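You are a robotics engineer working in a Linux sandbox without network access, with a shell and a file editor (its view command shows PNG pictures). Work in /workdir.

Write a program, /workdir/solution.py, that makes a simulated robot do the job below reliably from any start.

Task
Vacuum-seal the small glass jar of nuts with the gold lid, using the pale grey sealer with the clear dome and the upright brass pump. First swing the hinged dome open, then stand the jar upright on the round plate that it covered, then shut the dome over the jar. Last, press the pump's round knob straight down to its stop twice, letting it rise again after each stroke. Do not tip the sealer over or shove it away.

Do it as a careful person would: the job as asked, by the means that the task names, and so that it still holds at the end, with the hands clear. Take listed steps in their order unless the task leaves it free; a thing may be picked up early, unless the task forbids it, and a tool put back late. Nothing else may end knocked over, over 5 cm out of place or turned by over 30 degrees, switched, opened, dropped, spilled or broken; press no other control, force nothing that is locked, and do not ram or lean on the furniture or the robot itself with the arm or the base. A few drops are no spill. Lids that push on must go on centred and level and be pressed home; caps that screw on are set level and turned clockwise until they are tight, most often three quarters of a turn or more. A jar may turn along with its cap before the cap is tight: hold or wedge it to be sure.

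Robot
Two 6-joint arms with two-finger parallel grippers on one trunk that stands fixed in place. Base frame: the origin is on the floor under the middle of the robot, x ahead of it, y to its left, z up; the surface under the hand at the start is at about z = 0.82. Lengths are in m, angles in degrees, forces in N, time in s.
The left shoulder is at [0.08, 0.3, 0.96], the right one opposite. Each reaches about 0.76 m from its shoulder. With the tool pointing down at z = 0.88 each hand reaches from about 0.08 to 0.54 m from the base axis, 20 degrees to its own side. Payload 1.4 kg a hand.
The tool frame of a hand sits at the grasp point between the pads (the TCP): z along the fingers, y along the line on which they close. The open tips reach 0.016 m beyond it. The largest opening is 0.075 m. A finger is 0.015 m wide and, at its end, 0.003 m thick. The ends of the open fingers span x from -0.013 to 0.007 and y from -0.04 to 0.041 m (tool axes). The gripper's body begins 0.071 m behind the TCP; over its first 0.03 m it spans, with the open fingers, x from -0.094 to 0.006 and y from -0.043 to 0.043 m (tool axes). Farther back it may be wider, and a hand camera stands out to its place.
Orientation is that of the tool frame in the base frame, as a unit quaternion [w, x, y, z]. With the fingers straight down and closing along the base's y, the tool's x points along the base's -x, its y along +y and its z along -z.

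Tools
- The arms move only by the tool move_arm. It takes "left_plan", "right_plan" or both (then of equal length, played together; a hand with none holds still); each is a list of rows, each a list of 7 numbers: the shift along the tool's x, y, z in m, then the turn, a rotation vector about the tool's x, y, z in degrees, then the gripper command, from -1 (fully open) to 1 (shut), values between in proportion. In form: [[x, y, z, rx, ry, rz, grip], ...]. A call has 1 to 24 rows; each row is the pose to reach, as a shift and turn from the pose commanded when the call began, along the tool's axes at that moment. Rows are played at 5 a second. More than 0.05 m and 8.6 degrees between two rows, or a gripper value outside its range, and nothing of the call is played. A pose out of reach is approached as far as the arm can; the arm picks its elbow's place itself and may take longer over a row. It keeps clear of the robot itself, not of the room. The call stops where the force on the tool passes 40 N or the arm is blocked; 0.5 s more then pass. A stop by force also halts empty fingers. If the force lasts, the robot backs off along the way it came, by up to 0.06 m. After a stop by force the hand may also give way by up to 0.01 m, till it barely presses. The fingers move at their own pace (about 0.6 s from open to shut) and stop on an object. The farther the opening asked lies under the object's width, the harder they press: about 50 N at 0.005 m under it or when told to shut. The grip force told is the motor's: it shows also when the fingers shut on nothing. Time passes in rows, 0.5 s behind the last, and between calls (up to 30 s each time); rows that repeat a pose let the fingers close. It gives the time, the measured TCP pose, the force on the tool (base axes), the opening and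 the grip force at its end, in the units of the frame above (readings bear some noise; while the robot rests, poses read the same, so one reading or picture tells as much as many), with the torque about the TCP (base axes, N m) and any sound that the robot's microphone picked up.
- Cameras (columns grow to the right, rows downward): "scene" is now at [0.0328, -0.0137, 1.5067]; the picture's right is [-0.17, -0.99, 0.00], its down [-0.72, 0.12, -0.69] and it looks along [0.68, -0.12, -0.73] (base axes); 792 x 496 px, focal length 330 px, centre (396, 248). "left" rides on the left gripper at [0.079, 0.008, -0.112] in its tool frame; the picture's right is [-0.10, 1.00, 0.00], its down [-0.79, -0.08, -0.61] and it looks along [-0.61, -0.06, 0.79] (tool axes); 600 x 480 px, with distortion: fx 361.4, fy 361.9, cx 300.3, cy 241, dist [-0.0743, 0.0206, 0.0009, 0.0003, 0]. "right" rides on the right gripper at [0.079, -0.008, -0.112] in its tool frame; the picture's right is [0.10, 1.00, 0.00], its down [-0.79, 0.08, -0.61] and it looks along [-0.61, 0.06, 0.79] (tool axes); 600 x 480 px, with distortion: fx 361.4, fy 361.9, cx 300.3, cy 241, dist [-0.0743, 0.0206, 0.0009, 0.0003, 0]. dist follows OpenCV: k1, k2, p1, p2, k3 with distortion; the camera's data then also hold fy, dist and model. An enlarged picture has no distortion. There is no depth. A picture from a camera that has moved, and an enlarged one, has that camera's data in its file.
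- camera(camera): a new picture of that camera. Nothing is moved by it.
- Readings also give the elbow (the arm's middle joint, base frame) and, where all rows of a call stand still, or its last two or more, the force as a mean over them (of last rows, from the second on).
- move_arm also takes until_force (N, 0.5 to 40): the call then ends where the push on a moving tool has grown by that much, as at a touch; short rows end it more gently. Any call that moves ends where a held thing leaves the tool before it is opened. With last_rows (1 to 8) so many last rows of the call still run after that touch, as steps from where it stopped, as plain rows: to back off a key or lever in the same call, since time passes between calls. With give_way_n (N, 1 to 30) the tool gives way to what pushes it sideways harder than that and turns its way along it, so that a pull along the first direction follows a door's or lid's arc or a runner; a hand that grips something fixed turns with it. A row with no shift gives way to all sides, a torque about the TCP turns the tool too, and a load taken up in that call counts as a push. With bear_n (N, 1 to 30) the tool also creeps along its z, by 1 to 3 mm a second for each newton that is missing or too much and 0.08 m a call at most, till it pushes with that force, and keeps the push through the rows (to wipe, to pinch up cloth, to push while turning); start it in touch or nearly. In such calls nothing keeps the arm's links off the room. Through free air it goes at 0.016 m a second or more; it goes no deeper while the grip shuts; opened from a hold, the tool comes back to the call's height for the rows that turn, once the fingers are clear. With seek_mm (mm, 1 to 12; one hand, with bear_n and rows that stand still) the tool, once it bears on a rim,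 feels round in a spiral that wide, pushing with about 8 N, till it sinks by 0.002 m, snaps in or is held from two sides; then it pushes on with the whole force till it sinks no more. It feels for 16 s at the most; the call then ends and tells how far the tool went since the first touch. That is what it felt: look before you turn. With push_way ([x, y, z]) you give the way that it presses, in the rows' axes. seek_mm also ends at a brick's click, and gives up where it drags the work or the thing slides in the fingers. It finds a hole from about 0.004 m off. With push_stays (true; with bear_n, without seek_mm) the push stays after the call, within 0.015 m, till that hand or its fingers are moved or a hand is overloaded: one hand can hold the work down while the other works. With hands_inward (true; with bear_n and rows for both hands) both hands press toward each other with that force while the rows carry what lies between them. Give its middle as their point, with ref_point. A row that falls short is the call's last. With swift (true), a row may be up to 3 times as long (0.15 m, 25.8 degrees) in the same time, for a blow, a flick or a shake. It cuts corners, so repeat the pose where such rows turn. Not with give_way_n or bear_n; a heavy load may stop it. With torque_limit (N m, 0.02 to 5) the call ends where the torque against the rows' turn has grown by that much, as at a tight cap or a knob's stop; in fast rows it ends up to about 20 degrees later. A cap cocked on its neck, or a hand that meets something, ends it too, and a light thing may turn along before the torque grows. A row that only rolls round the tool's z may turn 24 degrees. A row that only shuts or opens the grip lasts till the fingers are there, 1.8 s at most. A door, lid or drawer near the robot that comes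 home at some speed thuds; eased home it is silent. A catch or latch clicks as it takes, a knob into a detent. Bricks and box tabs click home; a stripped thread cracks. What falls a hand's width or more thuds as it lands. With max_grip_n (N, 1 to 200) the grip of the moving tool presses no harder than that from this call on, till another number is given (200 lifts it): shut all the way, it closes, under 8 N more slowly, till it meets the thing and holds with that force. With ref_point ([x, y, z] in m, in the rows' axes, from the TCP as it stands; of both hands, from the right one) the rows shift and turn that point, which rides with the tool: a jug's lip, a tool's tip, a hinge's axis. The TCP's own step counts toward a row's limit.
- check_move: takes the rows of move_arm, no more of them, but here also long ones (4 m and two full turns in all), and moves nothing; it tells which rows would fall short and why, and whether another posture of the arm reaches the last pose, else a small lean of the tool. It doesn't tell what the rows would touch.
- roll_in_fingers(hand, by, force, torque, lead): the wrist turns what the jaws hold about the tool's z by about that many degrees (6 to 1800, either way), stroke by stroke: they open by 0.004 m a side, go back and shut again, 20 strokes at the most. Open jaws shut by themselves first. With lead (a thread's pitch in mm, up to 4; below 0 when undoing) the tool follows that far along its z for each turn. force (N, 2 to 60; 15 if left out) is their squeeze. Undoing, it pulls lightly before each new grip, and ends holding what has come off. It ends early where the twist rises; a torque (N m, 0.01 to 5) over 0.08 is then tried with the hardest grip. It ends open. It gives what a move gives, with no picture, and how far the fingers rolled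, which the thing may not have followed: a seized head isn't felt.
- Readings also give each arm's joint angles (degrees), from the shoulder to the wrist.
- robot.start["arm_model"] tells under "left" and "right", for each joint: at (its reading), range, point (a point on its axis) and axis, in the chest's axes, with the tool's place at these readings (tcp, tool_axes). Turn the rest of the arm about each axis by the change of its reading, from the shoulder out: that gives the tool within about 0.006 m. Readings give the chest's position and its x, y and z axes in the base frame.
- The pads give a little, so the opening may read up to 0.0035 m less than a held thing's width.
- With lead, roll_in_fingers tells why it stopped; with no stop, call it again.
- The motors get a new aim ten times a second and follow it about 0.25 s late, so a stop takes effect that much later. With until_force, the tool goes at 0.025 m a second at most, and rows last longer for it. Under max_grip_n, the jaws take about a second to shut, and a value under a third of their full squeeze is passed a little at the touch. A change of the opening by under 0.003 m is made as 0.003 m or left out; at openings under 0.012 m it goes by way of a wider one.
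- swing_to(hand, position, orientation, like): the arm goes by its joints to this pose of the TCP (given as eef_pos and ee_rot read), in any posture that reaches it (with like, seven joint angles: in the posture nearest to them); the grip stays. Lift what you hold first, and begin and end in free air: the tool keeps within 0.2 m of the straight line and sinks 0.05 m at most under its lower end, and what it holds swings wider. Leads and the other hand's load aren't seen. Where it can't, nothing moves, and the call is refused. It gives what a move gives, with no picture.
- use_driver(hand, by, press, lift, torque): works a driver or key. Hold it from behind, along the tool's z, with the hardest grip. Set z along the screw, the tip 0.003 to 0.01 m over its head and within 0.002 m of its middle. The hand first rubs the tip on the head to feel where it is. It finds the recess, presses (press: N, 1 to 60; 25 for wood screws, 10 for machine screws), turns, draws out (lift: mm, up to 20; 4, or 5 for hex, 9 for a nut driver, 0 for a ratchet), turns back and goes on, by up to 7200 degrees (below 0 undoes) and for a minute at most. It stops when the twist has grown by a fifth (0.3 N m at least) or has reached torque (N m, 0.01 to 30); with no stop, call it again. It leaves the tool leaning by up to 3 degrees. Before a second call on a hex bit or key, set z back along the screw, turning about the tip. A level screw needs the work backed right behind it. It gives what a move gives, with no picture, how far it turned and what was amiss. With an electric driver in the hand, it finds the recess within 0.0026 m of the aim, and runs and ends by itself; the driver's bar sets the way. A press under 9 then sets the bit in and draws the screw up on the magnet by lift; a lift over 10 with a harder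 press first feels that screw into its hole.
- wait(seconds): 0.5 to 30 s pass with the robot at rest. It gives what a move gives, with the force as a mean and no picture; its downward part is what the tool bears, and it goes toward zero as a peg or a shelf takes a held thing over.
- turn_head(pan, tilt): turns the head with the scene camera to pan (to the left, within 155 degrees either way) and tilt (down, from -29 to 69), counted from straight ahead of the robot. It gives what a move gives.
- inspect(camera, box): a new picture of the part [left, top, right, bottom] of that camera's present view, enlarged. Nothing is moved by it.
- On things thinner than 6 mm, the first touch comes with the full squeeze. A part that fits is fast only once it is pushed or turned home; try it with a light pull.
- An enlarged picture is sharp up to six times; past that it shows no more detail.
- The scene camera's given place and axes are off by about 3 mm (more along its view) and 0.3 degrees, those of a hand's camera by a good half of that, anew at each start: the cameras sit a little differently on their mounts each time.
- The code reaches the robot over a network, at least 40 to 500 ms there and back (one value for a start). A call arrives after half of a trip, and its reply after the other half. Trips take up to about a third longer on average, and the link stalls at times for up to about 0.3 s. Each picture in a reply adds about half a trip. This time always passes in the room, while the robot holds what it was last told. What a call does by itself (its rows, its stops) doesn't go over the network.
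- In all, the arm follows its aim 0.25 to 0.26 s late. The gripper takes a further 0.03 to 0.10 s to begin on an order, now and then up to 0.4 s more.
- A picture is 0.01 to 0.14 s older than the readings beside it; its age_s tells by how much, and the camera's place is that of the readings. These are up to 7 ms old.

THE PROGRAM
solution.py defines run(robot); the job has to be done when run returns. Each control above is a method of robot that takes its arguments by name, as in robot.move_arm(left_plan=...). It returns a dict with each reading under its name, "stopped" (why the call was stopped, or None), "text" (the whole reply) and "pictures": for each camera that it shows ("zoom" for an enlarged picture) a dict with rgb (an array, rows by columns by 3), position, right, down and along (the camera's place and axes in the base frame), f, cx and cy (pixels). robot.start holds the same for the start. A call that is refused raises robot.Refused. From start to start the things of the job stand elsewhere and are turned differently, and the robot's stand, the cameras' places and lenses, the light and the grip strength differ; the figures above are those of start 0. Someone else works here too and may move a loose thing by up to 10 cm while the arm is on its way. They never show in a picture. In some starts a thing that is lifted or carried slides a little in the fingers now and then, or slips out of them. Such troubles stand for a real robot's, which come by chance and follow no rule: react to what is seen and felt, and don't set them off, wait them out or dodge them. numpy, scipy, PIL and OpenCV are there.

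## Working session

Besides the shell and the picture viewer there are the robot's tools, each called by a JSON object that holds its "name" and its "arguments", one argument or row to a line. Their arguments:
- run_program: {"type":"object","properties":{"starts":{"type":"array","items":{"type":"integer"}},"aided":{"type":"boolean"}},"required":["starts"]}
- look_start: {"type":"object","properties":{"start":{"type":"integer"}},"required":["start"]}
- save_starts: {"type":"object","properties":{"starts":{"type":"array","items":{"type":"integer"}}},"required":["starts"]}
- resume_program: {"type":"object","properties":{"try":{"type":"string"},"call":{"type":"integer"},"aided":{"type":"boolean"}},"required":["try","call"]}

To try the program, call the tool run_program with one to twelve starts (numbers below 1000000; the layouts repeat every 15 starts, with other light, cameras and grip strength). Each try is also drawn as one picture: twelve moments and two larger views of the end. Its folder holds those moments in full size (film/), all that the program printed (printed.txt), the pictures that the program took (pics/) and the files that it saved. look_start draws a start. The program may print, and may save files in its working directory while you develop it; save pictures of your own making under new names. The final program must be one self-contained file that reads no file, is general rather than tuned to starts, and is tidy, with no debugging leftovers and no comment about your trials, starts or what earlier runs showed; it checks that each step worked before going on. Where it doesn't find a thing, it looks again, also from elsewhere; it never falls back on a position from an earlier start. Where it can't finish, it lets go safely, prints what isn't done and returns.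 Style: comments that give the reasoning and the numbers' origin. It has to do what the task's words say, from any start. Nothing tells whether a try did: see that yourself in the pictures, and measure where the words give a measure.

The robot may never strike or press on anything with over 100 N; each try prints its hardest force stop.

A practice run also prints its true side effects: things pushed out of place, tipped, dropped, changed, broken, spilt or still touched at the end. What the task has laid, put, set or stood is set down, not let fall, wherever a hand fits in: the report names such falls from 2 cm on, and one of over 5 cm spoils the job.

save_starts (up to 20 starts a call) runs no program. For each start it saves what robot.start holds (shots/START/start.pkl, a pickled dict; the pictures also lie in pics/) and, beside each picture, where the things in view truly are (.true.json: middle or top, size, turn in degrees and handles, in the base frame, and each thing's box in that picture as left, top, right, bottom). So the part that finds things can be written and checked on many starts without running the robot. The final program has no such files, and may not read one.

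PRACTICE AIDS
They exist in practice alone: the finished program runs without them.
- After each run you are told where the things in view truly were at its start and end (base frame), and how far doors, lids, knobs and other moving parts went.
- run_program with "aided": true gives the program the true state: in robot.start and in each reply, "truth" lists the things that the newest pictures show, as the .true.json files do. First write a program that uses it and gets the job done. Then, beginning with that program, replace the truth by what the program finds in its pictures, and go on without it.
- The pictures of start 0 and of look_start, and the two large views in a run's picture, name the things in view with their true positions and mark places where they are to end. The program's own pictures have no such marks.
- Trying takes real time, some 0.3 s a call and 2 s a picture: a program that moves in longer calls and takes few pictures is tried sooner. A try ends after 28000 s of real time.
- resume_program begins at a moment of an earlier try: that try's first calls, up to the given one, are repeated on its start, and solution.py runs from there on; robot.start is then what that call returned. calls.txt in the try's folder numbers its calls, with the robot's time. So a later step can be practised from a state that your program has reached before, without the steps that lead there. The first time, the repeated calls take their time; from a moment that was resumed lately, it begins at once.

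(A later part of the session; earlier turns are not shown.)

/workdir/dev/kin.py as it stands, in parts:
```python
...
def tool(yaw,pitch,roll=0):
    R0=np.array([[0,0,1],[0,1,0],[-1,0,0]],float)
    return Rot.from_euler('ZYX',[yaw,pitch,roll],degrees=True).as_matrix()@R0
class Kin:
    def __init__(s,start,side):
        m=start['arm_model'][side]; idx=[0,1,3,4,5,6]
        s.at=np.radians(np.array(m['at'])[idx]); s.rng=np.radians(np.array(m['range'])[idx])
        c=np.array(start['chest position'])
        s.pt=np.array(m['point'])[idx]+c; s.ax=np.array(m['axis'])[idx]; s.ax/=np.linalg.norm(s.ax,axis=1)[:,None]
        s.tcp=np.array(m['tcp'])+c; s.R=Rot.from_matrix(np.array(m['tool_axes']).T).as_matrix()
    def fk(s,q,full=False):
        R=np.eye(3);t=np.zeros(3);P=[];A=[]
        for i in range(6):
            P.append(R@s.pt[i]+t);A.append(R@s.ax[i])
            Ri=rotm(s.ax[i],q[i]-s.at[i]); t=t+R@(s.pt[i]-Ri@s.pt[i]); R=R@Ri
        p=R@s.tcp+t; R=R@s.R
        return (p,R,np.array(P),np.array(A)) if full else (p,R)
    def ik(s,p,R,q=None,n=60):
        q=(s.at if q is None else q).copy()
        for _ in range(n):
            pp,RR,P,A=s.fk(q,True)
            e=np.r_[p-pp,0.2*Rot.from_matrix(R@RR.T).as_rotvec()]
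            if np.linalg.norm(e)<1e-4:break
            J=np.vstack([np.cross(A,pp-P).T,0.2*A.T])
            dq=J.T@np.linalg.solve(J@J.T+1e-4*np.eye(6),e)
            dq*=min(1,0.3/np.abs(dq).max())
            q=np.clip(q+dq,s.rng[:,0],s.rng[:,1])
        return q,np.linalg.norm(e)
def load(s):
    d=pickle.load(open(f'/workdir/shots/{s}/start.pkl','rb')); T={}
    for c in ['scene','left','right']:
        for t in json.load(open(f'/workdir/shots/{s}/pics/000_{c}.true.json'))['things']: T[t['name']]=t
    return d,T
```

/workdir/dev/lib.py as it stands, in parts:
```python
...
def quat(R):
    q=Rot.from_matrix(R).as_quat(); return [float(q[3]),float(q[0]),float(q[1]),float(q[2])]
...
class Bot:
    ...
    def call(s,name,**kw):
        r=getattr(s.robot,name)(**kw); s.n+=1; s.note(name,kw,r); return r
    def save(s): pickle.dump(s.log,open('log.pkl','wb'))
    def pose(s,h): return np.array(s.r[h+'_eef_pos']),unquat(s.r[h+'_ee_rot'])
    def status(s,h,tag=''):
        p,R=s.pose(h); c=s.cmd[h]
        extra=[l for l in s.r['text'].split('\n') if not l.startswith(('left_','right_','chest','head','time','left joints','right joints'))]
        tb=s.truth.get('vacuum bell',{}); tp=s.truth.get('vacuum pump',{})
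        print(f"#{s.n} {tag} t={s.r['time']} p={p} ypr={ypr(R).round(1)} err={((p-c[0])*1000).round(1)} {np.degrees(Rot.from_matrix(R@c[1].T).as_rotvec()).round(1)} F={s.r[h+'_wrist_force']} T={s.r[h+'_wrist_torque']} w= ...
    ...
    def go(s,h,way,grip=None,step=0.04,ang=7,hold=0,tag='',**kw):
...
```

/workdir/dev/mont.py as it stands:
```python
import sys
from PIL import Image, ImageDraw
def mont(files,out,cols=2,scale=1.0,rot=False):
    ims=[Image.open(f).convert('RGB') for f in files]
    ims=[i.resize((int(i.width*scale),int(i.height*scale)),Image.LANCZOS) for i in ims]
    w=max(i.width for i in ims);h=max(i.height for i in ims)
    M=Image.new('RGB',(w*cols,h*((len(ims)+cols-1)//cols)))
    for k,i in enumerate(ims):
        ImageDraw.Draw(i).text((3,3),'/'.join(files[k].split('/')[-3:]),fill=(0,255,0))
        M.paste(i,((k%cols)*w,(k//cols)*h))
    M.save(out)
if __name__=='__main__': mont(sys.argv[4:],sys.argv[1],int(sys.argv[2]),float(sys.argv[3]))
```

{"name": "resume_program", "arguments": {
  "try": "004_start0",
  "call": 42,
  "aided": true
}}

```text
start 0: the program ran to its end; ended at 170 s after 81 calls; force stops 0; side effects: dry jar lid was pushed out of place; picture: runs/005_start0/film.png
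truly, at the start (base frame, m): vacuum bell middle [0.582, -0.02, 0.925], turned to -0.0 degrees (shut 0.0, open 88.0); nut jar middle [0.434, 0.225, 0.864], turned -150.0 degrees; vacuum bell plate top [0.586, -0.02, 0.85], turned -90.0 degrees; vacuum pump middle [0.606, -0.145, 1.026], slid to -0.0 (shut 0.0, open 0.065); crown cap middle [0.419, -0.315, 0.823], turned 90.0 degrees; crown cap middle [0.409, -0.27, 0.823], turned 90.0 degrees; crown cap middle [0.418, -0.36, 0.823], turned 90.0 degrees; crown cap middle [0.417, -0.405, 0.823], turned 90.0 degrees; uncapped cider bottle middle [0.53, -0.285, 0.915], turned -90.0 degrees; candle mould middle [0.43, 0.35, 0.865], turned 90.0 degrees; uncapped cider bottle middle [0.53, -0.36, 0.915], turned -90.0 degrees; nut jar lid middle [0.434, 0.225, 0.905], turned -150.0 degrees; beeswax cake middle [0.42, 0.445, 0.831], turned 90.0 degrees; beeswax cake middle [0.42, 0.52, 0.831], turned 90.0 degrees; vent button middle [0.486, -0.02, 0.852], slid to -0.0 (shut 0.0, open 0.003); jar vacuum bell middle [0.576, -0.06, 0.89], turned -90.0 degrees
truly, at the end (base frame, m): vacuum bell middle [0.582, -0.02, 0.925], turned to -0.0 degrees (shut 0.0, open 88.0); nut jar middle [0.434, 0.225, 0.864], turned -150.0 degrees; vacuum bell plate top [0.586, -0.02, 0.85], turned -90.0 degrees; vacuum pump middle [0.606, -0.145, 1.026], slid to -0.0 (shut 0.0, open 0.065); candle mould middle [0.43, 0.35, 0.865], turned 90.0 degrees; beeswax cake middle [0.42, 0.445, 0.831], turned 90.0 degrees; crown cap middle [0.409, -0.27, 0.823], turned 90.0 degrees; crown cap middle [0.419, -0.315, 0.823], turned 90.0 degrees; crown cap middle [0.418, -0.36, 0.823], turned 90.0 degrees; uncapped cider bottle middle [0.53, -0.285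, 0.915], turned -90.0 degrees; crown cap middle [0.417, -0.405, 0.823], turned 90.0 degrees; uncapped cider bottle middle [0.53, -0.36, 0.915], turned -90.0 degrees; wax tap middle [0.637, 0.412, 1.003], turned to 0.0 degrees (shut 0.0, open 90.0); apple pulp cake middle [0.42, -0.57, 0.845], turned 90.0 degrees; crown capper lever middle [0.709, -0.33, 1.173], turned to 0.0 degrees (shut 0.0, open 72.0); vent button middle [0.486, -0.02, 0.852], slid to -0.0 (shut 0.0, open 0.003)
truly, parts that move: vacuum bell turns from 0 (shut) to 88 (open) degrees: -0 at the start, -0 to 80.3 on the way, -0 at the end; vacuum pump slides from 0 (shut) to 65 (open) mm: -0 at the start, -0 to 10.8 on the way, -0 at the end; vent button slides from 0 (shut) to 3 (open) mm: -0 at the start, -0 to -0 on the way, -0 at the end; press bench tool drawer slides from 0 (shut) to 344 (open) mm: 0 at the start, 0 to 0 on the way, 0 at the end; wax tap turns from 0 (shut) to 90 (open) degrees: 0 at the start, 0 to 0 on the way, 0 at the end; press bench candle drawer slides from 0 (shut) to 344 (open) mm: 0 at the start, 0 to 0 on the way, 0 at the end; crown capper lever turns from 0 (shut) to 72 (open) degrees: 0 at the start, 0 to 0 on the way, 0 at the end; press bench crown cap drawer slides from 0 (shut) to 344 (open) mm: 0 at the start, 0 to 0 on the way, 0 at the end
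 0.0, 74.0, 22.2, 90.1, -0.2]
#67 pump-0.12 t=147.8 p=[ 0.6158 -0.142   1.0676] ypr=[15.8 26.9 -0.2] err=[ 47.4  16.7 109.5] [  6.1 -22.    0.5] F=[1.6, 0.8, 2.7] T=[-0.01, 0.03, 0.0] w=0.0 g=38.5 dome=-0.0 pump=-0.0 stop=stopped in row 5 (right hand): the arm was blocked (hand on something outside); the commanded pose is now the measured one ['stops so far: 1', 'stopped in row 5 (right hand): the arm was blocked (hand on something outside); the commanded pose is now the measured one']
-0.0 [15.9, 25.1, 0.0, 75.0, 16.9, 90.1, -0.1]
#69 pump-0.14 t=152.6 p=[ 0.6258 -0.1389  1.0627] ypr=[15.6 11.4 -0.2] err=[ 28.1   8.4 124.6] [  5.6 -20.4  -0.2] F=[-2.2, -0.4, 3.0] T=[0.01, 0.06, 0.07] w=0.0 g=38.5 dome=-0.0 pump=-0.0 stop=stopped in row 16 (right hand): the arm was blocked (hand on something outside); the commanded pose is now the measured one ['stops so far: 2', 'stopped in row 16 (right hand): the arm was blocked (hand on something outside); the commanded pose is now the measured one']
-0.0 [16.0, 21.0, 0.0, 94.9, -14.4, 90.3, -0.1]
#71 pump-0.16 t=157.6 p=[ 0.6294 -0.1387  1.0632] ypr=[15.4  2.9 -0.1] err=[ 31.7   8.6 145.1] [  6.7 -24.1  -0.3] F=[-5.5, -1.2, 2.3] T=[0.0, 0.19, 0.04] w=0.0 g=38.6 dome=-0.0 pump=-0.0 stop=stopped in row 17 (right hand): the arm was blocked (hand on something outside); the commanded pose is now the measured one ['stops so far: 3', 'stopped in row 17 (right hand): the arm was blocked (hand on something outside); the commanded pose is now the measured one']
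-0.0 [15.9, 21.6, 0.0, 102.2, -31.0, 90.4, -0.1]
#73 pump-0.18 t=163.2 p=[ 0.6306 -0.1384  1.0639] ypr=[15.5 -3.3 -0. ] err=[ 32.9   8.9 165.8] [  7.7 -27.6  -0.2] F=[-6.0, -2.2, 4.7] T=[0.02, 0.15, 0.07] w=0.0 g=38.8 dome=-0.0 pump=0.0017 stop=stopped in row 19 (right hand): the arm was blocked (hand on something outside); the commanded pose is now the measured one ['stops so far: 4', 'stopped in row 19 (right hand): the arm was blocked (hand on something outside); the commanded pose is now the measured one']
0.0006 [16.0, 23.0, 0.0, 106.4, -42.8, 90.5, -0.1]
#77  t=166.6 p=[ 0.6006 -0.1477  1.073 ] ypr=[15.3 42.1 -0.6] err=[  2.9  -0.4 -35.1] [-2.4  6.7 -0.1] F=[-6.7, -1.5, -4.6] T=[-0.04, -0.09, -0.02] w=0.0 g=38.6 dome=-0.0 pump=-0.0 stop=None ['stops so far: 4']
-0.0
#79  t=169.6 p=[ 0.2883 -0.2984  1.1127] ypr=[-2.9 51.8 -3.7] err=[ 8.3  1.6 12.7] [-2.3  6.8 -0.1] F=[1.0, 2.2, 2.0] T=[0.0, -0.07, -0.1] w=0.0 g=38.5 dome=-0.0 pump=-0.0 stop=None ['stops so far: 4']
```

```bash
cd /workdir; cut -c1-300 runs/005_start0/printed.txt | sed -e "s/'size'.*'tilt'/ tilt/g" -e "s/stop=None \[\]//" | head -58
```

```text
#2  t=63.1 p=[0.3331 0.2476 0.9936] ypr=[-10.8  49.2   0.2] err=[1.  2.2 4.6] [ 0.  -0.8  0.4] F=[2.4, 0.9, 2.8] T=[0.03, 0.12, 0.06] w=0.075 g=0.0 dome=80.3 pump=-0.0 
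#4  t=64.8 p=[0.3847 0.2377 0.9447] ypr=[-10.9  29.5   0.2] err=[1.6 2.5 5.7] [ 0.  -0.5  0.4] F=[-0.5, -0.2, 3.0] T=[0.01, 0.1, -0.01] w=0.075 g=0.0 dome=80.3 pump=-0.0 
#6  t=66.9 p=[0.4311 0.2273 0.9068] ypr=[-11.2  30.2   0.2] err=[-2.9  2.3 -2.2] [0.2 0.2 0. ] F=[-2.2, 0.9, -2.9] T=[-0.01, -0.02, -0.04] w=0.075 g=0.0 dome=80.3 pump=-0.0 
#8 close t=70.1 p=[0.432  0.2269 0.9073] ypr=[-11.4  30.1  -0. ] err=[-2.   1.9 -1.7] [-0.   0.1 -0.1] F=[-2.3, 0.4, 0.3] T=[0.04, 0.07, 0.01] w=0.0602 g=28.6 dome=80.3 pump=-0.0 
#10 lift t=72.6 p=[0.4328 0.2262 0.9626] ypr=[-11.5  30.5  -0. ] err=[-1.2  1.2 -6.4] [ 0.1  0.5 -0.2] F=[-0.6, 0.6, -2.5] T=[-0.01, -0.07, -0.03] w=0.0602 g=28.5 dome=80.3 pump=-0.0 
{'name': 'nut jar', 'centre': [0.434, 0.225, 0.864],  tilt: 0, 'foot_top_z': [0.953, 0.968]}
#14 over t=78.0 p=[ 0.5866 -0.0144  0.9737] ypr=[-30.7  29.6   0. ] err=[0.6 5.6 4.7] [-0.2 -0.4  0.6] F=[-5.4, 4.6, -1.4] T=[-0.03, 0.01, 0.06] w=0.0602 g=29.2 dome=80.3 pump=-0.0 
{'name': 'nut jar', 'centre': [0.434, 0.225, 0.864],  tilt: 0, 'foot_top_z': [0.82, 0.908]}
#16 down0.02 t=80.0 p=[ 0.5885 -0.0166  0.9689] ypr=[-30.7  29.2   0. ] err=[2.5 3.4 9.9] [-0.4 -0.7  0.6] F=[0.7, -0.1, 2.7] T=[-0.01, 0.06, 0.05] w=0.0602 g=28.8 dome=80.3 pump=-0.0 
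{'name': 'nut jar', 'centre': [0.434, 0.225, 0.864],  tilt: 0, 'foot_top_z': [0.82, 0.908]}
#18 down0.01 t=82.2 p=[ 0.5883 -0.0166  0.9592] ypr=[-30.8  29.2   0.1] err=[ 2.3  3.4 10.2] [-0.4 -0.7  0.5] F=[0.1, 1.2, 2.0] T=[-0.01, 0.09, 0.03] w=0.0602 g=28.6 dome=80.3 pump=-0.0 
{'name': 'nut jar', 'centre': [0.434, 0.225, 0.864],  tilt: 0, 'foot_top_z': [0.82, 0.908]}
#20 down0.0 t=84.3 p=[ 0.5876 -0.0164  0.9488] ypr=[-30.7  29.3   0.1] err=[1.6 3.6 9.8] [-0.3 -0.6  0.6] F=[0.4, -0.1, 2.4] T=[-0.03, 0.08, 0.04] w=0.0602 g=28.8 dome=80.3 pump=-0.0 
{'name': 'nut jar', 'centre': [0.434, 0.225, 0.864],  tilt: 0, 'foot_top_z': [0.82, 0.908]}
#22 down-0.01 t=86.5 p=[ 0.5881 -0.0172  0.9384] ypr=[-30.7  29.3   0.1] err=[2.1 2.8 9.4] [-0.3 -0.6  0.6] F=[0.9, 0.8, 1.8] T=[0.03, 0.05, -0.01] w=0.0602 g=28.8 dome=80.3 pump=-0.0 
{'name': 'nut jar', 'centre': [0.434, 0.225, 0.864],  tilt: 0, 'foot_top_z': [0.82, 0.908]}
#24 release t=88.8 p=[ 0.5881 -0.017   0.9374] ypr=[-30.7  29.4   0.2] err=[2.1 3.  8.4] [-0.2 -0.6  0.5] F=[-3.5, 2.0, 0.5] T=[-0.01, 0.03, 0.05] w=0.075 g=0.1 dome=80.3 pump=-0.0 
#25  t=90.5 p=[0.5385 0.0129 0.98  ] ypr=[-30.7  29.9   0.1] err=[ 4.3  1.4 -4. ] [ 0.  -0.2  0.5] F=[3.9, -1.1, -1.1] T=[-0.08, -0.08, 0.01] w=0.075 g=0.0 dome=80.3 pump=-0.0 
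{'name': 'nut jar', 'centre': [0.434, 0.225, 0.864],  tilt: 0, 'foot_top_z': [0.85, 0.865]}
#27  t=93.6 p=[0.2813 0.3021 1.0568] ypr=[ 0.6 60.   0.7] err=[ 1.3  2.1 -3.2] [ 0.4 -0.  -0. ] F=[1.8, -2.0, -0.5] T=[0.02, -0.1, 0.07] w=0.075 g=0.0 dome=80.3 pump=-0.0 
#30  t=97.8 p=[ 0.602  -0.017   1.0717] ypr=[ 0.9 13.1  0.4] err=[-9.6  3.  -4. ] [0.3 1.1 0.9] F=[-8.7, -5.8, -2.7] T=[0.07, 0.03, 0.02] w=0.0478 g=0.0 dome=80.3 pump=-0.0 
#32  t=100.1 p=[ 0.6836 -0.0168  1.0567] ypr=[ 0.4 12.   0.9] err=[-8.   3.2  1. ] [0.8 0.  0.2] F=[-11.9, -6.8, -3.4] T=[0.09, -0.07, -0.04] w=0.0478 g=0.1 dome=80.3 pump=-0.0 
#33 close t=104.2 p=[ 0.6854 -0.0209  1.0556] ypr=[-0.4 12.2  0.6] err=[-6.2 -0.9 -0.1] [ 0.6  0.2 -0.6] F=[-2.0, -1.7, -0.1] T=[0.09, 0.15, -0.13] w=0.011 g=19.6 dome=80.3 pump=-0.0 
#34 shut60 t=106.8 p=[ 0.6261 -0.0194  1.0524] ypr=[ 0.1 12.5  2.1] err=[2.8 0.6 2.6] [ 2.1 -1.5 -0.4] F=[6.9, 2.7, 1.1] T=[0.09, -0.14, 0.05] w=0.0108 g=19.3 dome=63.0 pump=-0.0 
63.0
#36 shut30 t=109.7 p=[ 0.5397 -0.018   1.0086] ypr=[-0.3 15.4  2.9] err=[3.5 2.  9.3] [ 2.8 -1.6 -1.1] F=[3.9, 1.2, 0.8] T=[0.25, -0.13, 0.04] w=0.0108 g=19.6 dome=34.1 pump=-0.0 
34.1
#38 shut10 t=112.8 p=[ 0.5    -0.017   0.9605] ypr=[ 0.4 16.8  3.7] err=[ 2.5  3.  16.6] [ 3.5 -2.2 -0.7] F=[3.4, 0.5, 2.3] T=[0.1, -0.14, -0.02] w=0.011 g=19.6 dome=15.7 pump=-0.0 
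15.7
#40 shut0 t=115.7 p=[ 0.4858 -0.0169  0.9304] ypr=[ 0.  17.8  3.5] err=[-0.2  3.1 18.4] [ 3.3 -2.2 -1.1] F=[0.3, -1.1, 2.4] T=[0.23, -0.13, 0.06] w=0.011 g=20.2 dome=5.9 pump=-0.0 
5.9
#42 shut-4 t=118.6 p=[ 0.4814 -0.0167  0.916 ] ypr=[ 0.2 18.2  3.6] err=[-1.6  3.3 17.2] [ 3.4 -2.2 -1. ] F=[-1.1, -1.5, 3.9] T=[0.18, -0.15, 0.03] w=0.011 g=20.1 dome=1.4 pump=-0.0 
1.4
#44 shut-8 t=121.5 p=[ 0.4804 -0.0167  0.9109] ypr=[-0.1 17.9  3.8] err=[-0.5  3.3 25.6] [ 3.6 -2.9 -1.3] F=[-4.5, -3.7, 7.3] T=[0.24, 0.18, 0.21] w=0.011 g=20.2 dome=-0.0 pump=-0.0 
-0.0
#46  t=123.2 p=[ 0.4811 -0.0173  0.9123] ypr=[-0.4 19.2  2.8] err=[-4.9  2.7  0.3] [ 2.6 -0.8 -1.4] F=[-1.2, 0.2, -0.9] T=[0.59, -0.26, -0.04] w=0.0114 g=21.9 dome=0.0 pump=-0.0 
#47 release t=125.1 p=[ 0.4796 -0.0182  0.9093] ypr=[ 0.2 20.1  0.8] err=[-6.4  1.8 -2.7] [ 0.8  0.1 -0.1] F=[-0.6, 0.5, -1.2] T=[0.13, -0.11, -0.1] w=0.0484 g=0.0 dome=-0.0 pump=-0.0 
#48  t=127.3 p=[ 0.4035 -0.0992  1.1028] ypr=[10.  36.4 -0.1] err=[-2.5  0.8 -9.2] [-0.3  1.4  0.1] F=[-2.3, -0.4, -3.3] T=[0.04, -0.13, -0.06] w=0.0484 g=0.2 dome=-0.0 pump=-0.0 
#49  t=129.6 p=[ 0.5331 -0.1615  1.1056] ypr=[16.4 35.4  0.4] err=[-4.6  0.8 -2.5] [0.2 0.4 0.4] F=[3.1, -0.3, 2.2] T=[-0.04, 0.08, 0.01] w=0.009 g=0.0 dome=-0.0 pump=-0.0 
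#51  t=131.5 p=[ 0.5928 -0.1467  1.0959] ypr=[16.2 34.8  0.5] err=[-4.9  0.6 -2.2] [ 0.4 -0.   0. ] F=[-6.5, -1.9, -3.7] T=[0.03, -0.08, -0.05] w=0.0 g=38.6 dome=-0.0 pump=-0.0 
#55 pump0.00 t=134.5 p=[ 0.5958 -0.1466  1.0752] ypr=[16.3 35.7  0.6] err=[-6.9  1.4 -2.9] [0.5 0.8 0.2] F=[1.0, 0.1, 1.8] T=[-0.04, 0.04, 0.0] w=0.0 g=38.8 dome=-0.0 pump=-0.0 
-0.0 [15.9, 27.5, 0.0, 63.1, 35.0, 89.7, 0.3]
#57 pump-0.02 t=136.6 p=[ 0.6074 -0.1432  1.072 ] ypr=[16.2 31.6  0.1] err=[ 2.8  5.5 13.9] [ 1.5 -2.7  0.4] F=[5.6, 1.7, 4.0] T=[0.0, 0.03, -0.01] w=0.0 g=38.6 dome=-0.0 pump=-0.0 
-0.0 [15.9, 26.7, 0.0, 68.0, 26.9, 89.8, 0.0]
#59 pump-0.04 t=138.8 p=[ 0.6047 -0.1452  1.0705] ypr=[16.1 30.1  0. ] err=[ 9.8  7.7 32.4] [ 2.5 -6.4  0.6] F=[3.5, 1.2, 6.9] T=[0.04, 0.06, 0.0] w=0.0 g=38.2 dome=-0.0 pump=-0.0 
-0.0 [15.8, 24.6, 0.0, 72.5, 23.0, 89.8, -0.1]
#61 pump-0.06 t=140.9 p=[ 0.6048 -0.1461  1.0693] ypr=[15.7 29.8 -0.5] err=[16.9  8.9 51.2] [  3.1 -10.1   0.6] F=[2.3, 0.8, 6.7] T=[0.08, -0.06, 0.02] w=0.0 g=38.9 dome=-0.0 pump=0.0001 
0.0001 [15.8, 24.4, 0.0, 73.4, 22.1, 90.1, -0.5]
#63 pump-0.08 t=143.0 p=[ 0.6034 -0.1469  1.0659] ypr=[15.7 30.6 -0.4] err=[22.5  9.4 67.8] [  3.7 -12.9   0.5] F=[0.0, -0.2, 8.7] T=[-0.02, -0.1, 0.01] w=0.0 g=38.4 dome=-0.0 pump=0.0028 
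0.0028 [15.8, 24.5, 0.0, 73.4, 22.7, 90.1, -0.3]
#65 pump-0.10 t=145.1 p=[ 0.6045 -0.1454  1.057 ] ypr=[15.7 31.3 -0.2] err=[29.3 11.3 78.9] [  4.3 -15.3   0.5] F=[0.6, 0.6, 10.4] T=[-0.06, -0.1, -0.01] w=0.0 g=38.6 dome=-0.0 pump=0.0108 
0.0108 [15.9, 25.1, 0.0, 74.0, 22.2, 90.1, -0.2]
#67 pump-0.12 t=147.8 p=[ 0.6158 -0.142   1.0676] ypr=[15.8 26.9 -0.2] err=[ 47.4  16.7 109.5] [  6.1 -22.    0.5] F=[1.6, 0.8, 2.7] T=[-0.01, 0.03, 0.0] w=0.0 g=38.5 dome=-0.0 pump=-0.0 stop=stopped in row 5 (right hand): the arm was blocked (hand on something outside); the commanded pose is now th
-0.0 [15.9, 25.1, 0.0, 75.0, 16.9, 90.1, -0.1]
#69 pump-0.14 t=152.6 p=[ 0.6258 -0.1389  1.0627] ypr=[15.6 11.4 -0.2] err=[ 28.1   8.4 124.6] [  5.6 -20.4  -0.2] F=[-2.2, -0.4, 3.0] T=[0.01, 0.06, 0.07] w=0.0 g=38.5 dome=-0.0 pump=-0.0 stop=stopped in row 16 (right hand): the arm was blocked (hand on something outside); the commanded pose is now
-0.0 [16.0, 21.0, 0.0, 94.9, -14.4, 90.3, -0.1]
#71 pump-0.16 t=157.6 p=[ 0.6294 -0.1387  1.0632] ypr=[15.4  2.9 -0.1] err=[ 31.7   8.6 145.1] [  6.7 -24.1  -0.3] F=[-5.5, -1.2, 2.3] T=[0.0, 0.19, 0.04] w=0.0 g=38.6 dome=-0.0 pump=-0.0 stop=stopped in row 17 (right hand): the arm was blocked (hand on something outside); the commanded pose is now 
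-0.0 [15.9, 21.6, 0.0, 102.2, -31.0, 90.4, -0.1]
```

View /workdir/runs/005_start0/film.png

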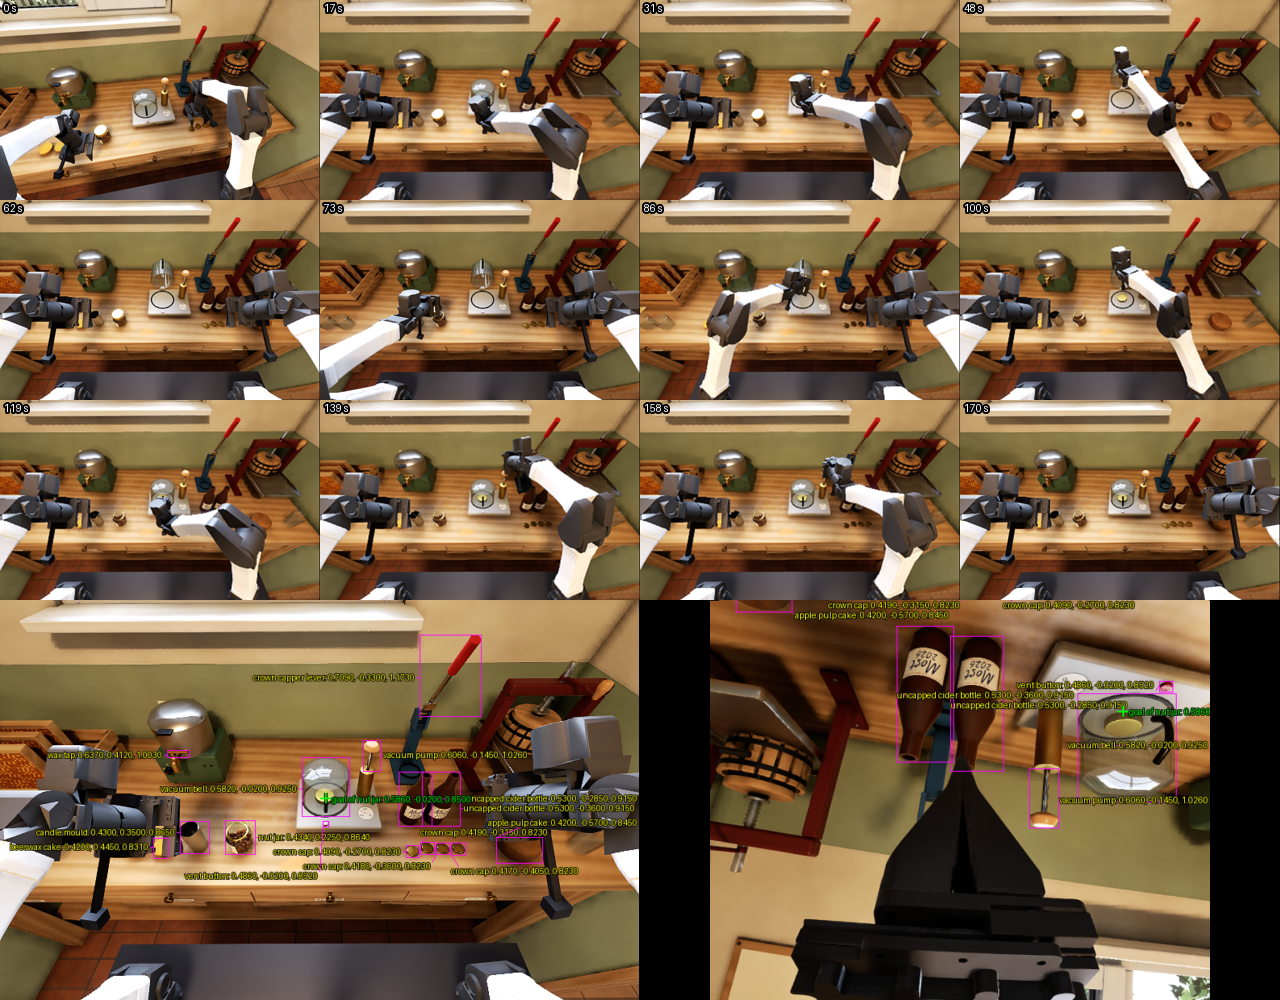

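```bash
cd /workdir/dev; cat > t3.py <<'E'
from kin import *
import pickle
np.set_printoptions(precision=2,suppress=True,linewidth=200)
def unquat(q): return Rot.from_quat([q[1],q[2],q[3],q[0]]).as_matrix()
d,T=load(0); k=Kin(d,'right')
import re
for l in open('/workdir/runs/005_start0/printed.txt'):
    m=re.match(r'#(\d+) (pump\S+|shut\S+).*p=\[(.*?)\] ypr=\[(.*?)\] err=\[(.*?)\] \[(.*?)\] F=(\[.*?\]) T=(\[.*?\])',l)
    if not m: continue
    f=lambda s:np.array(s.split(),float)
    p=f(m[3]);R=tool(*f(m[4]));pc=p-f(m[5])/1000;Rc=Rot.from_rotvec(-np.radians(f(m[6]))).as_matrix()@R
    q,_=k.ik(p,R);qc,e=k.ik(pc,Rc,q)
    pp,RR,P,A=k.fk(q,True);J=np.vstack([np.cross(A,pp-P).T,A.T])
    tau=J.T@np.r_[eval(m[7]),eval(m[8])]
    dq=q-qc
    print(m[1],m[2],'q',np.degrees(q),'dq',np.degrees(dq),'tau',tau,'k',tau/dq)
E
python3 t3.py; cd ..; P=runs/005_start0/pics; ls $P/*.png | xargs -n1 basename | tr '\n' ' ' | cut -c1-400;  python3 dev/mont.py pics/a.png 2 1 $(ls $P/*left.png | head -5 | tail -4)
```

```text
34 shut60 q [ 33.97  36.19  72.73  -3.97 122.96  10.37] dq [-0.17 -0.13  1.04 -2.73 -0.02  1.11] tau [-0.36 -0.17 -1.53 -1.09 -0.38  0.2 ] k [121.54  73.3  -84.19  22.95 970.4   10.3 ]
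36 shut30 q [ 40.25  23.61  99.01 -12.71 128.81  15.7 ] dq [-0.04 -0.16 -0.45 -1.3   0.6   1.8 ] tau [-0.48 -0.5  -1.32 -0.83 -0.16  0.29] k [775.98 180.96 167.06  36.52 -15.53   9.19]
38 shut10 q [ 43.53  21.86 111.91 -21.3  130.88  18.85] dq [ 0.01 -1.39  0.08 -1.64  0.25  1.61] tau [-0.76 -1.3  -1.77 -0.91  0.13  0.13] k [-3080.63    53.6  -1312.75    31.89    29.48     4.64]
40 shut0 q [ 44.91  23.58 116.22 -25.41 132.24  20.45] dq [ 0.43 -2.01  0.34 -0.98  1.03  1.85] tau [-0.49 -1.39 -1.   -0.6   0.2   0.16] k [ -65.77   39.71 -170.5    34.96   11.06    4.91]
42 shut-4 q [ 45.26  24.84 117.91 -27.8  132.25  20.98] dq [ 0.55 -2.12  0.86 -1.41  1.02  1.94] tau [-0.29 -2.02 -1.14 -0.67  0.33  0.1 ] k [-30.19  54.45 -76.1   27.32  18.78   3.09]
44 shut-8 q [ 45.48  25.59 118.53 -29.35 132.81  21.21] dq [ 0.6  -3.05  0.64 -1.03  1.49  1.72] tau [-0.07 -3.24 -1.03 -0.57  0.45  0.02] k [ -6.85  60.89 -92.14  31.76  17.16   0.57]
55 pump0.00 q [15.81 27.61 63.04 35.04 89.6   0.31] dq [ 0.16 -1.3   2.2  -0.27 -0.44  0.54] tau [-0.1  -0.8  -0.82 -0.43  0.05 -0.03] k [-36.66  35.57 -21.28  91.81  -5.86  -3.08]
57 pump-0.02 q [15.89 26.76 67.97 26.87 89.73 -0.06] dq [ 0.27 -1.05  0.5  -2.47 -0.49  0.53] tau [ 0.04 -1.51 -2.42 -1.65 -0.01  0.02] k [   9.26   82.86 -275.97   38.42    1.22    1.75]
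59 pump-0.04 q [15.77 24.64 72.51 22.95 89.71 -0.16] dq [ 0.26 -1.91  0.18 -5.11 -0.66  0.38] tau [ 0.11 -3.32 -3.44 -1.82 -0.06  0.06] k [   24.57    99.45 -1123.93    20.43     5.37     8.36]
61 pump-0.06 q [15.81 24.33 73.44 22.02 90.1  -0.44] dq [ 0.29 -2.97 -0.16 -7.43 -0.4   0.03] tau [ 0.1  -3.47 -3.33 -1.71 -0.07  0.05] k [  20.26   67.08 1188.21   13.2    10.08   84.73]
63 pump-0.08 q [15.75 24.47 73.42 22.7  90.04 -0.37] dq [ 0.24 -4.05 -0.76 -8.61 -0.26 -0.09] tau [-0.1  -4.84 -3.87 -1.69  0.05 -0.06] k [-23.68  68.48 290.48  11.22 -10.73  35.49]
65 pump-0.10 q [15.88 25.18 73.93 22.19 90.15 -0.1 ] dq [  0.26  -4.76  -0.93 -10.22  -0.17  -0.16] tau [ 0.22 -5.69 -4.7  -2.1  -0.01 -0.05] k [ 48.55  68.53 290.58  11.76   4.48  17.97]
67 pump-0.12 q [15.88 25.07 74.97 16.85 90.07 -0.16] dq [  0.32  -5.54  -2.12 -15.17  -0.09  -0.18] tau [ 0.19 -1.29 -1.4  -0.75 -0.05  0.01] k [34.05 13.29 37.96  2.84 36.36 -4.14]
69 pump-0.14 q [ 15.98  21.1   94.79 -14.49  90.38  -0.12] dq [  0.16  -6.94  -1.48 -12.73   0.41  -0.06] tau [ 0.2  -1.88 -1.05 -0.42 -0.11  0.02] k [ 70.81  15.51  40.38   1.91 -15.13 -20.51]
71 pump-0.16 q [ 15.95  21.61 102.13 -30.84  90.55  -0.07] dq [  0.08  -7.08  -1.91 -16.02   0.41  -0.06] tau [ 0.24 -1.71 -0.11 -0.05 -0.09  0.06] k [174.47  13.85   3.31   0.18 -13.12 -60.49]
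73 pump-0.18 q [ 15.9   23.04 106.33 -42.68  90.4   -0.02] dq [  0.04  -7.76  -2.01 -18.89   0.26  -0.1 ] tau [-0.22 -3.22 -1.18 -0.81  0.02  0.04] k [-343.9    23.74   33.75    2.45    4.22  -23.31]
053_zoom.png 054_scene.png 056_left.png 058_left.png 061_left.png 063_left.png 066_left.png 067_scene.png 068_zoom.png 070_left.png 073_left.png 075_left.png 077_left.png 080_left.png 083_left.png 086_scene.png 087_zoom.png 089_right.png 095_right.png 097_right.png 100_right.png 102_right.png 104_right.png 107_right.png 113_right.png 115_right.png 116_scene.png 117_zoom.png 119_right.png 121_right
```

View /workdir/pics/a.png

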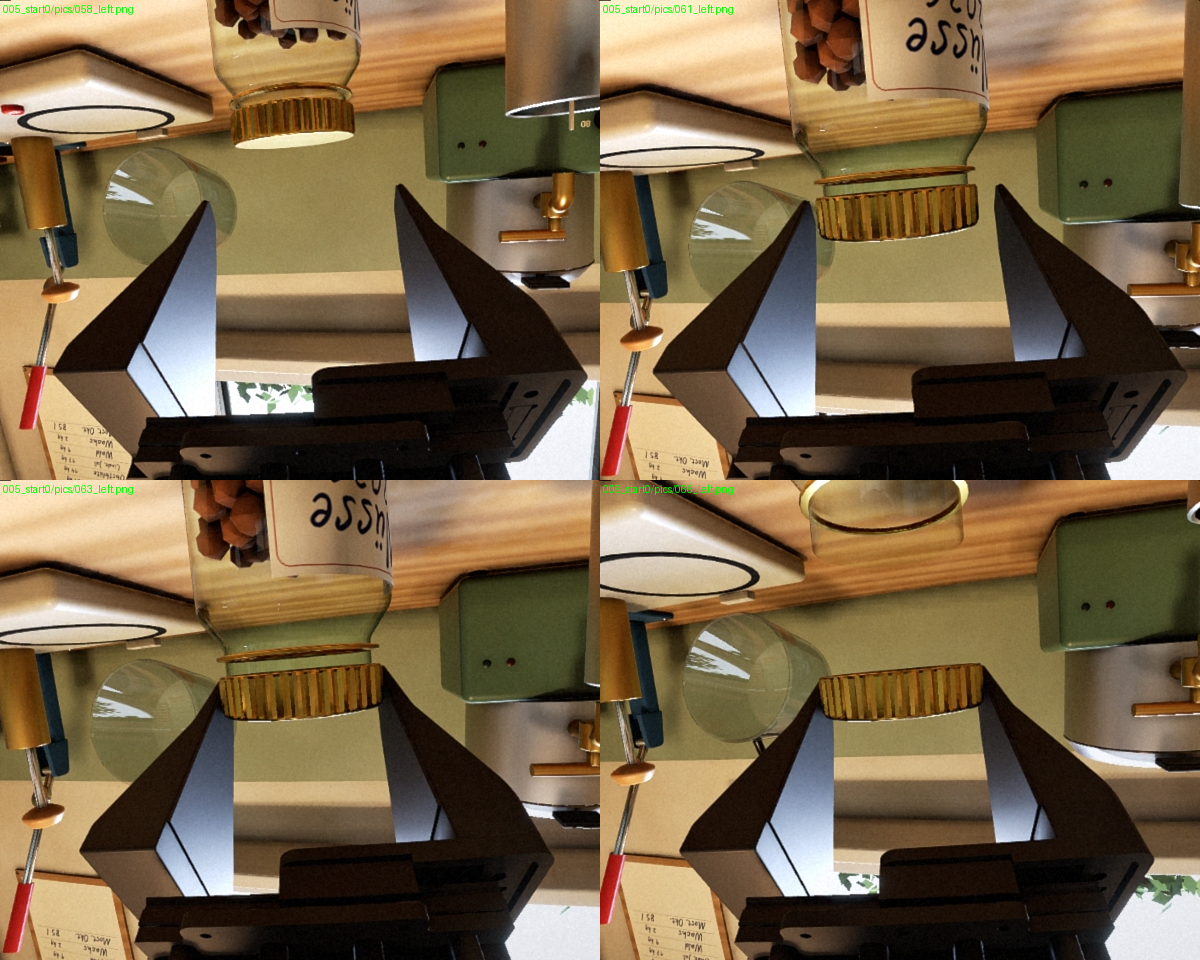

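```bash
cd /workdir; sed -n 88,98p runs/005_start0/calls.txt | tr '\n' ';'; python3 - <<'E'
import pickle
d=pickle.load(open('/workdir/shots/0/start.pkl','rb'))
s=open('/workdir/dev/kin.py').read()
k=s[s.index('class Kin'):s.index('def load')]
open('/workdir/dev/lib.py','a').write(k+"\nSTART0="+repr({k:d[k] for k in('arm_model','chest position')})+"\nKP=np.array([80,80,80,10,10,10.])\n")
E
cat > dev/e5.py <<'E'
def run(robot):
    B=Bot(robot)
    try:
        print('arm_model' in robot.start)
        B.call('camera',camera='scene')
        k=Kin(robot.start if 'arm_model' in robot.start else START0,'right')
        pv=np.array(B.truth['vacuum bell']['pivot']); pl=pv+[-0.088,0,-0.012]
        br=lambda p,y:np.degrees(np.arctan2(p[1]-y,p[0]-0.06))
        kn=pl+[0.02,-0.125,0.216]; Rk=tool(br(kn,-0.3),38)
        tip=np.array([0.005,0,0.014])
        top=kn-Rk@tip
        r=B.call('swing_to',hand='right',position=list(top+[-0.02,0,0.02]),orientation=quat(Rk)); B.cmd['right']=(top+[-0.02,0,0.02],Rk)
        B.go('right',[(top+[0,0,0.015],Rk)],grip=1,hold=5)
        def cmd(depth,F):
            q,e=k.ik(top-[0,0,depth],Rk)
            p,R,P,A=k.fk(q,True); J=np.cross(A,p+R@tip-P)
            return k.fk(q+(J@[0,0,-F])/KP)
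        depth=0.005
        for F in [4,8,10,12,14,16,18,20,22,24,27]:
            B.go('right',[cmd(depth,F)],step=0.015,ang=3,tag=f'F{F}')
            B.call('camera',camera='right'); B.status('right','   later')
            if B.r['stopped']: break
            depth=min(0.065,top[2]-B.pose('right')[0][2]+0.006)
        B.go('right',[(top+[0,0,0.015],Rk)],step=0.02,ang=4,hold=2)
        B.call('camera',camera='right'); B.status('right','   later')
    finally: B.save()
E
cat dev/lib.py dev/e5.py > solution.py
```

```text
88 123.2 s move_arm;89 125.1 s move_arm;90 127.3 s move_arm;91 129.6 s move_arm;92 129.8 s camera;93 131.5 s move_arm;94 131.7 s camera;95 132.0 s camera;96 132.6 s inspect;97 134.5 s move_arm;98 134.7 s camera;
```

{"name": "resume_program", "arguments": {
  "try": "005_start0",
  "call": 92,
  "aided": true
}}

```text
start 0: the program ran to its end; ended at 160 s after 27 calls; force stops 0; side effects: dry jar lid was pushed out of place; vacuum bell pump is still touched; picture: runs/006_start0/film.png
truly, at the start (base frame, m): vacuum bell middle [0.582, -0.02, 0.925], turned to -0.0 degrees (shut 0.0, open 88.0); nut jar middle [0.434, 0.225, 0.864], turned -150.0 degrees; vacuum bell plate top [0.586, -0.02, 0.85], turned -90.0 degrees; vacuum pump middle [0.606, -0.145, 1.026], slid to -0.0 (shut 0.0, open 0.065); crown cap middle [0.419, -0.315, 0.823], turned 90.0 degrees; crown cap middle [0.409, -0.27, 0.823], turned 90.0 degrees; crown cap middle [0.418, -0.36, 0.823], turned 90.0 degrees; crown cap middle [0.417, -0.405, 0.823], turned 90.0 degrees; uncapped cider bottle middle [0.53, -0.285, 0.915], turned -90.0 degrees; candle mould middle [0.43, 0.35, 0.865], turned 90.0 degrees; uncapped cider bottle middle [0.53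, -0.36, 0.915], turned -90.0 degrees; nut jar lid middle [0.434, 0.225, 0.905], turned -150.0 degrees; beeswax cake middle [0.42, 0.445, 0.831], turned 90.0 degrees; beeswax cake middle [0.42, 0.52, 0.831], turned 90.0 degrees; vent button middle [0.486, -0.02, 0.852], slid to -0.0 (shut 0.0, open 0.003); jar vacuum bell middle [0.576, -0.06, 0.89], turned -90.0 degrees
truly, at the end (base frame, m): vacuum bell middle [0.582, -0.02, 0.925], turned to -0.0 degrees (shut 0.0, open 88.0); nut jar middle [0.434, 0.225, 0.864], turned -150.0 degrees; vacuum bell plate top [0.586, -0.02, 0.85], turned -90.0 degrees; vacuum pump middle [0.606, -0.145, 1.026], slid to -0.0 (shut 0.0, open 0.065); uncapped cider bottle middle [0.53, -0.285, 0.915], turned -90.0 degrees; jar vacuum bell middle [0.576, -0.06, 0.89], turned -90.0 degrees; nut jar lid middle [0.59, -0.019, 0.857], turned -166.0 degrees; vent button middle [0.486, -0.02, 0.852], slid to -0.0 (shut 0.0, open 0.003); crown capper lever middle [0.709, -0.33, 1.173], turned to 0.0 degrees (shut 0.0, open 72.0); candle mould middle [0.43, 0.35, 0.865], turned 90.0 degrees; uncapped cider bottle middle [0.53, -0.36, 0.915], turned -90.0 degrees; crown cap middle [0.409, -0.27, 0.823], turned 90.0 degrees; beeswax cake middle [0.42, 0.445, 0.831], turned 90.0 degrees; crown cap middle [0.419, -0.315, 0.823], turned 90.0 degrees; crown cap middle [0.418, -0.36, 0.823], turned 90.0 degrees; beeswax cake middle [0.42, 0.52, 0.831], turned 90.0 degrees
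truly, parts that move: vacuum bell turns from 0 (shut) to 88 (open) degrees: -0 at the start, -0 to 80.3 on the way, -0 at the end; vacuum pump slides from 0 (shut) to 65 (open) mm: -0 at the start, -0 to 18.1 on the way, -0 at the end; vent button slides from 0 (shut) to 3 (open) mm: -0 at the start, -0 to -0 on the way, -0 at the end; wax tap turns from 0 (shut) to 90 (open) degrees: 0 at the start, 0 to 0 on the way, 0 at the end; press bench candle drawer slides from 0 (shut) to 344 (open) mm: 0 at the start, 0 to 0 on the way, 0 at the end; crown capper lever turns from 0 (shut) to 72 (open) degrees: 0 at the start, 0 to 0 on the way, 0 at the end
.0 stop=None ['taken']
#16 F18 t=149.2 p=[ 0.4759 -0.1827  0.8671] ypr=[14.6 75.1 -1.4] err=[-35.1 -10.7 -17.9] [-2.3  6.7  0.1] F=[6.4, 3.1, 1.2] T=[-0.06, 0.03, -0.03] w=0.0 g=38.4 dome=-0.0 pump=-0.0 stop=None ['stops so far: 2']
#17    later t=149.2 p=[ 0.4759 -0.1827  0.8671] ypr=[14.6 75.1 -1.4] err=[-35.1 -10.7 -17.9] [-2.3  6.7  0.1] F=[6.4, 3.1, 1.2] T=[-0.06, 0.03, -0.03] w=0.0 g=38.4 dome=-0.0 pump=-0.0 stop=None ['taken']
#18 F20 t=150.7 p=[ 0.4754 -0.1825  0.8668] ypr=[14.7 75.2 -1.4] err=[-23.6  -7.2  -7.6] [-1.4  3.6  0.2] F=[7.9, 2.0, 4.2] T=[-0.09, 0.07, -0.01] w=0.0 g=38.5 dome=-0.0 pump=-0.0 stop=None ['stops so far: 2']
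#19    later t=150.7 p=[ 0.4754 -0.1825  0.8668] ypr=[14.7 75.2 -1.4] err=[-23.6  -7.2  -7.6] [-1.4  3.6  0.2] F=[7.9, 2.0, 4.2] T=[-0.09, 0.07, -0.01] w=0.0 g=38.5 dome=-0.0 pump=-0.0 stop=None ['taken']
#20 F22 t=152.2 p=[ 0.474  -0.1822  0.8662] ypr=[14.6 75.  -1.5] err=[-12.8  -3.4   1.5] [-0.4  0.1  0.2] F=[6.4, 1.8, 7.3] T=[-0.02, -0.06, 0.0] w=0.0 g=39.1 dome=-0.0 pump=-0.0 stop=None ['stops so far: 2']
#21    later t=152.2 p=[ 0.474  -0.1822  0.8662] ypr=[14.6 75.  -1.5] err=[-12.8  -3.4   1.5] [-0.4  0.1  0.2] F=[6.4, 1.8, 7.3] T=[-0.02, -0.06, 0.0] w=0.0 g=39.1 dome=-0.0 pump=-0.0 stop=None ['taken']
#22 F24 t=153.8 p=[ 0.4731 -0.1839  0.8657] ypr=[14.7 75.3 -1.3] err=[-1.3 -1.6  9.9] [ 0.4 -2.8  0.1] F=[6.1, 2.5, 7.8] T=[-0.05, -0.1, -0.02] w=0.0 g=38.6 dome=-0.0 pump=-0.0 stop=None ['stops so far: 2']
#23    later t=153.8 p=[ 0.4731 -0.1839  0.8657] ypr=[14.7 75.3 -1.3] err=[-1.3 -1.6  9.9] [ 0.4 -2.8  0.1] F=[6.1, 2.5, 7.8] T=[-0.05, -0.1, -0.02] w=0.0 g=38.6 dome=-0.0 pump=-0.0 stop=None ['taken']
#24 F27 t=155.3 p=[ 0.4724 -0.1838  0.8647] ypr=[14.4 75.5 -1.6] err=[17.   3.9 20.7] [ 1.7 -7.4  0.1] F=[7.8, 3.3, 11.8] T=[-0.01, 0.04, -0.02] w=0.0 g=38.9 dome=-0.0 pump=-0.0 stop=None ['stops so far: 2']
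#25    later t=155.3 p=[ 0.4724 -0.1838  0.8647] ypr=[14.4 75.5 -1.6] err=[17.   3.9 20.7] [ 1.7 -7.4  0.1] F=[7.8, 3.3, 11.8] T=[-0.01, 0.04, -0.02] w=0.0 g=38.9 dome=-0.0 pump=-0.0 stop=None ['taken']
#26  t=159.8 p=[ 0.5717 -0.1548  1.049 ] ypr=[15.8 49.8 -0. ] err=[-26.6  -7.6 -44.6] [-3.2 11.4 -0.1] F=[-2.1, -0.6, 0.1] T=[0.04, -0.04, 0.05] w=0.0 g=38.1 dome=-0.0 pump=-0.0 stop=None ['stops so far: 2']
#27    later t=159.8 p=[ 0.5717 -0.1548  1.049 ] ypr=[15.8 49.8 -0. ] err=[-26.6  -7.6 -44.6] [-3.2 11.4 -0.1] F=[-2.1, -0.6, 0.1] T=[0.04, -0.04, 0.05] w=0.0 g=38.1 dome=-0.0 pump=-0.0 stop=None ['taken']
```

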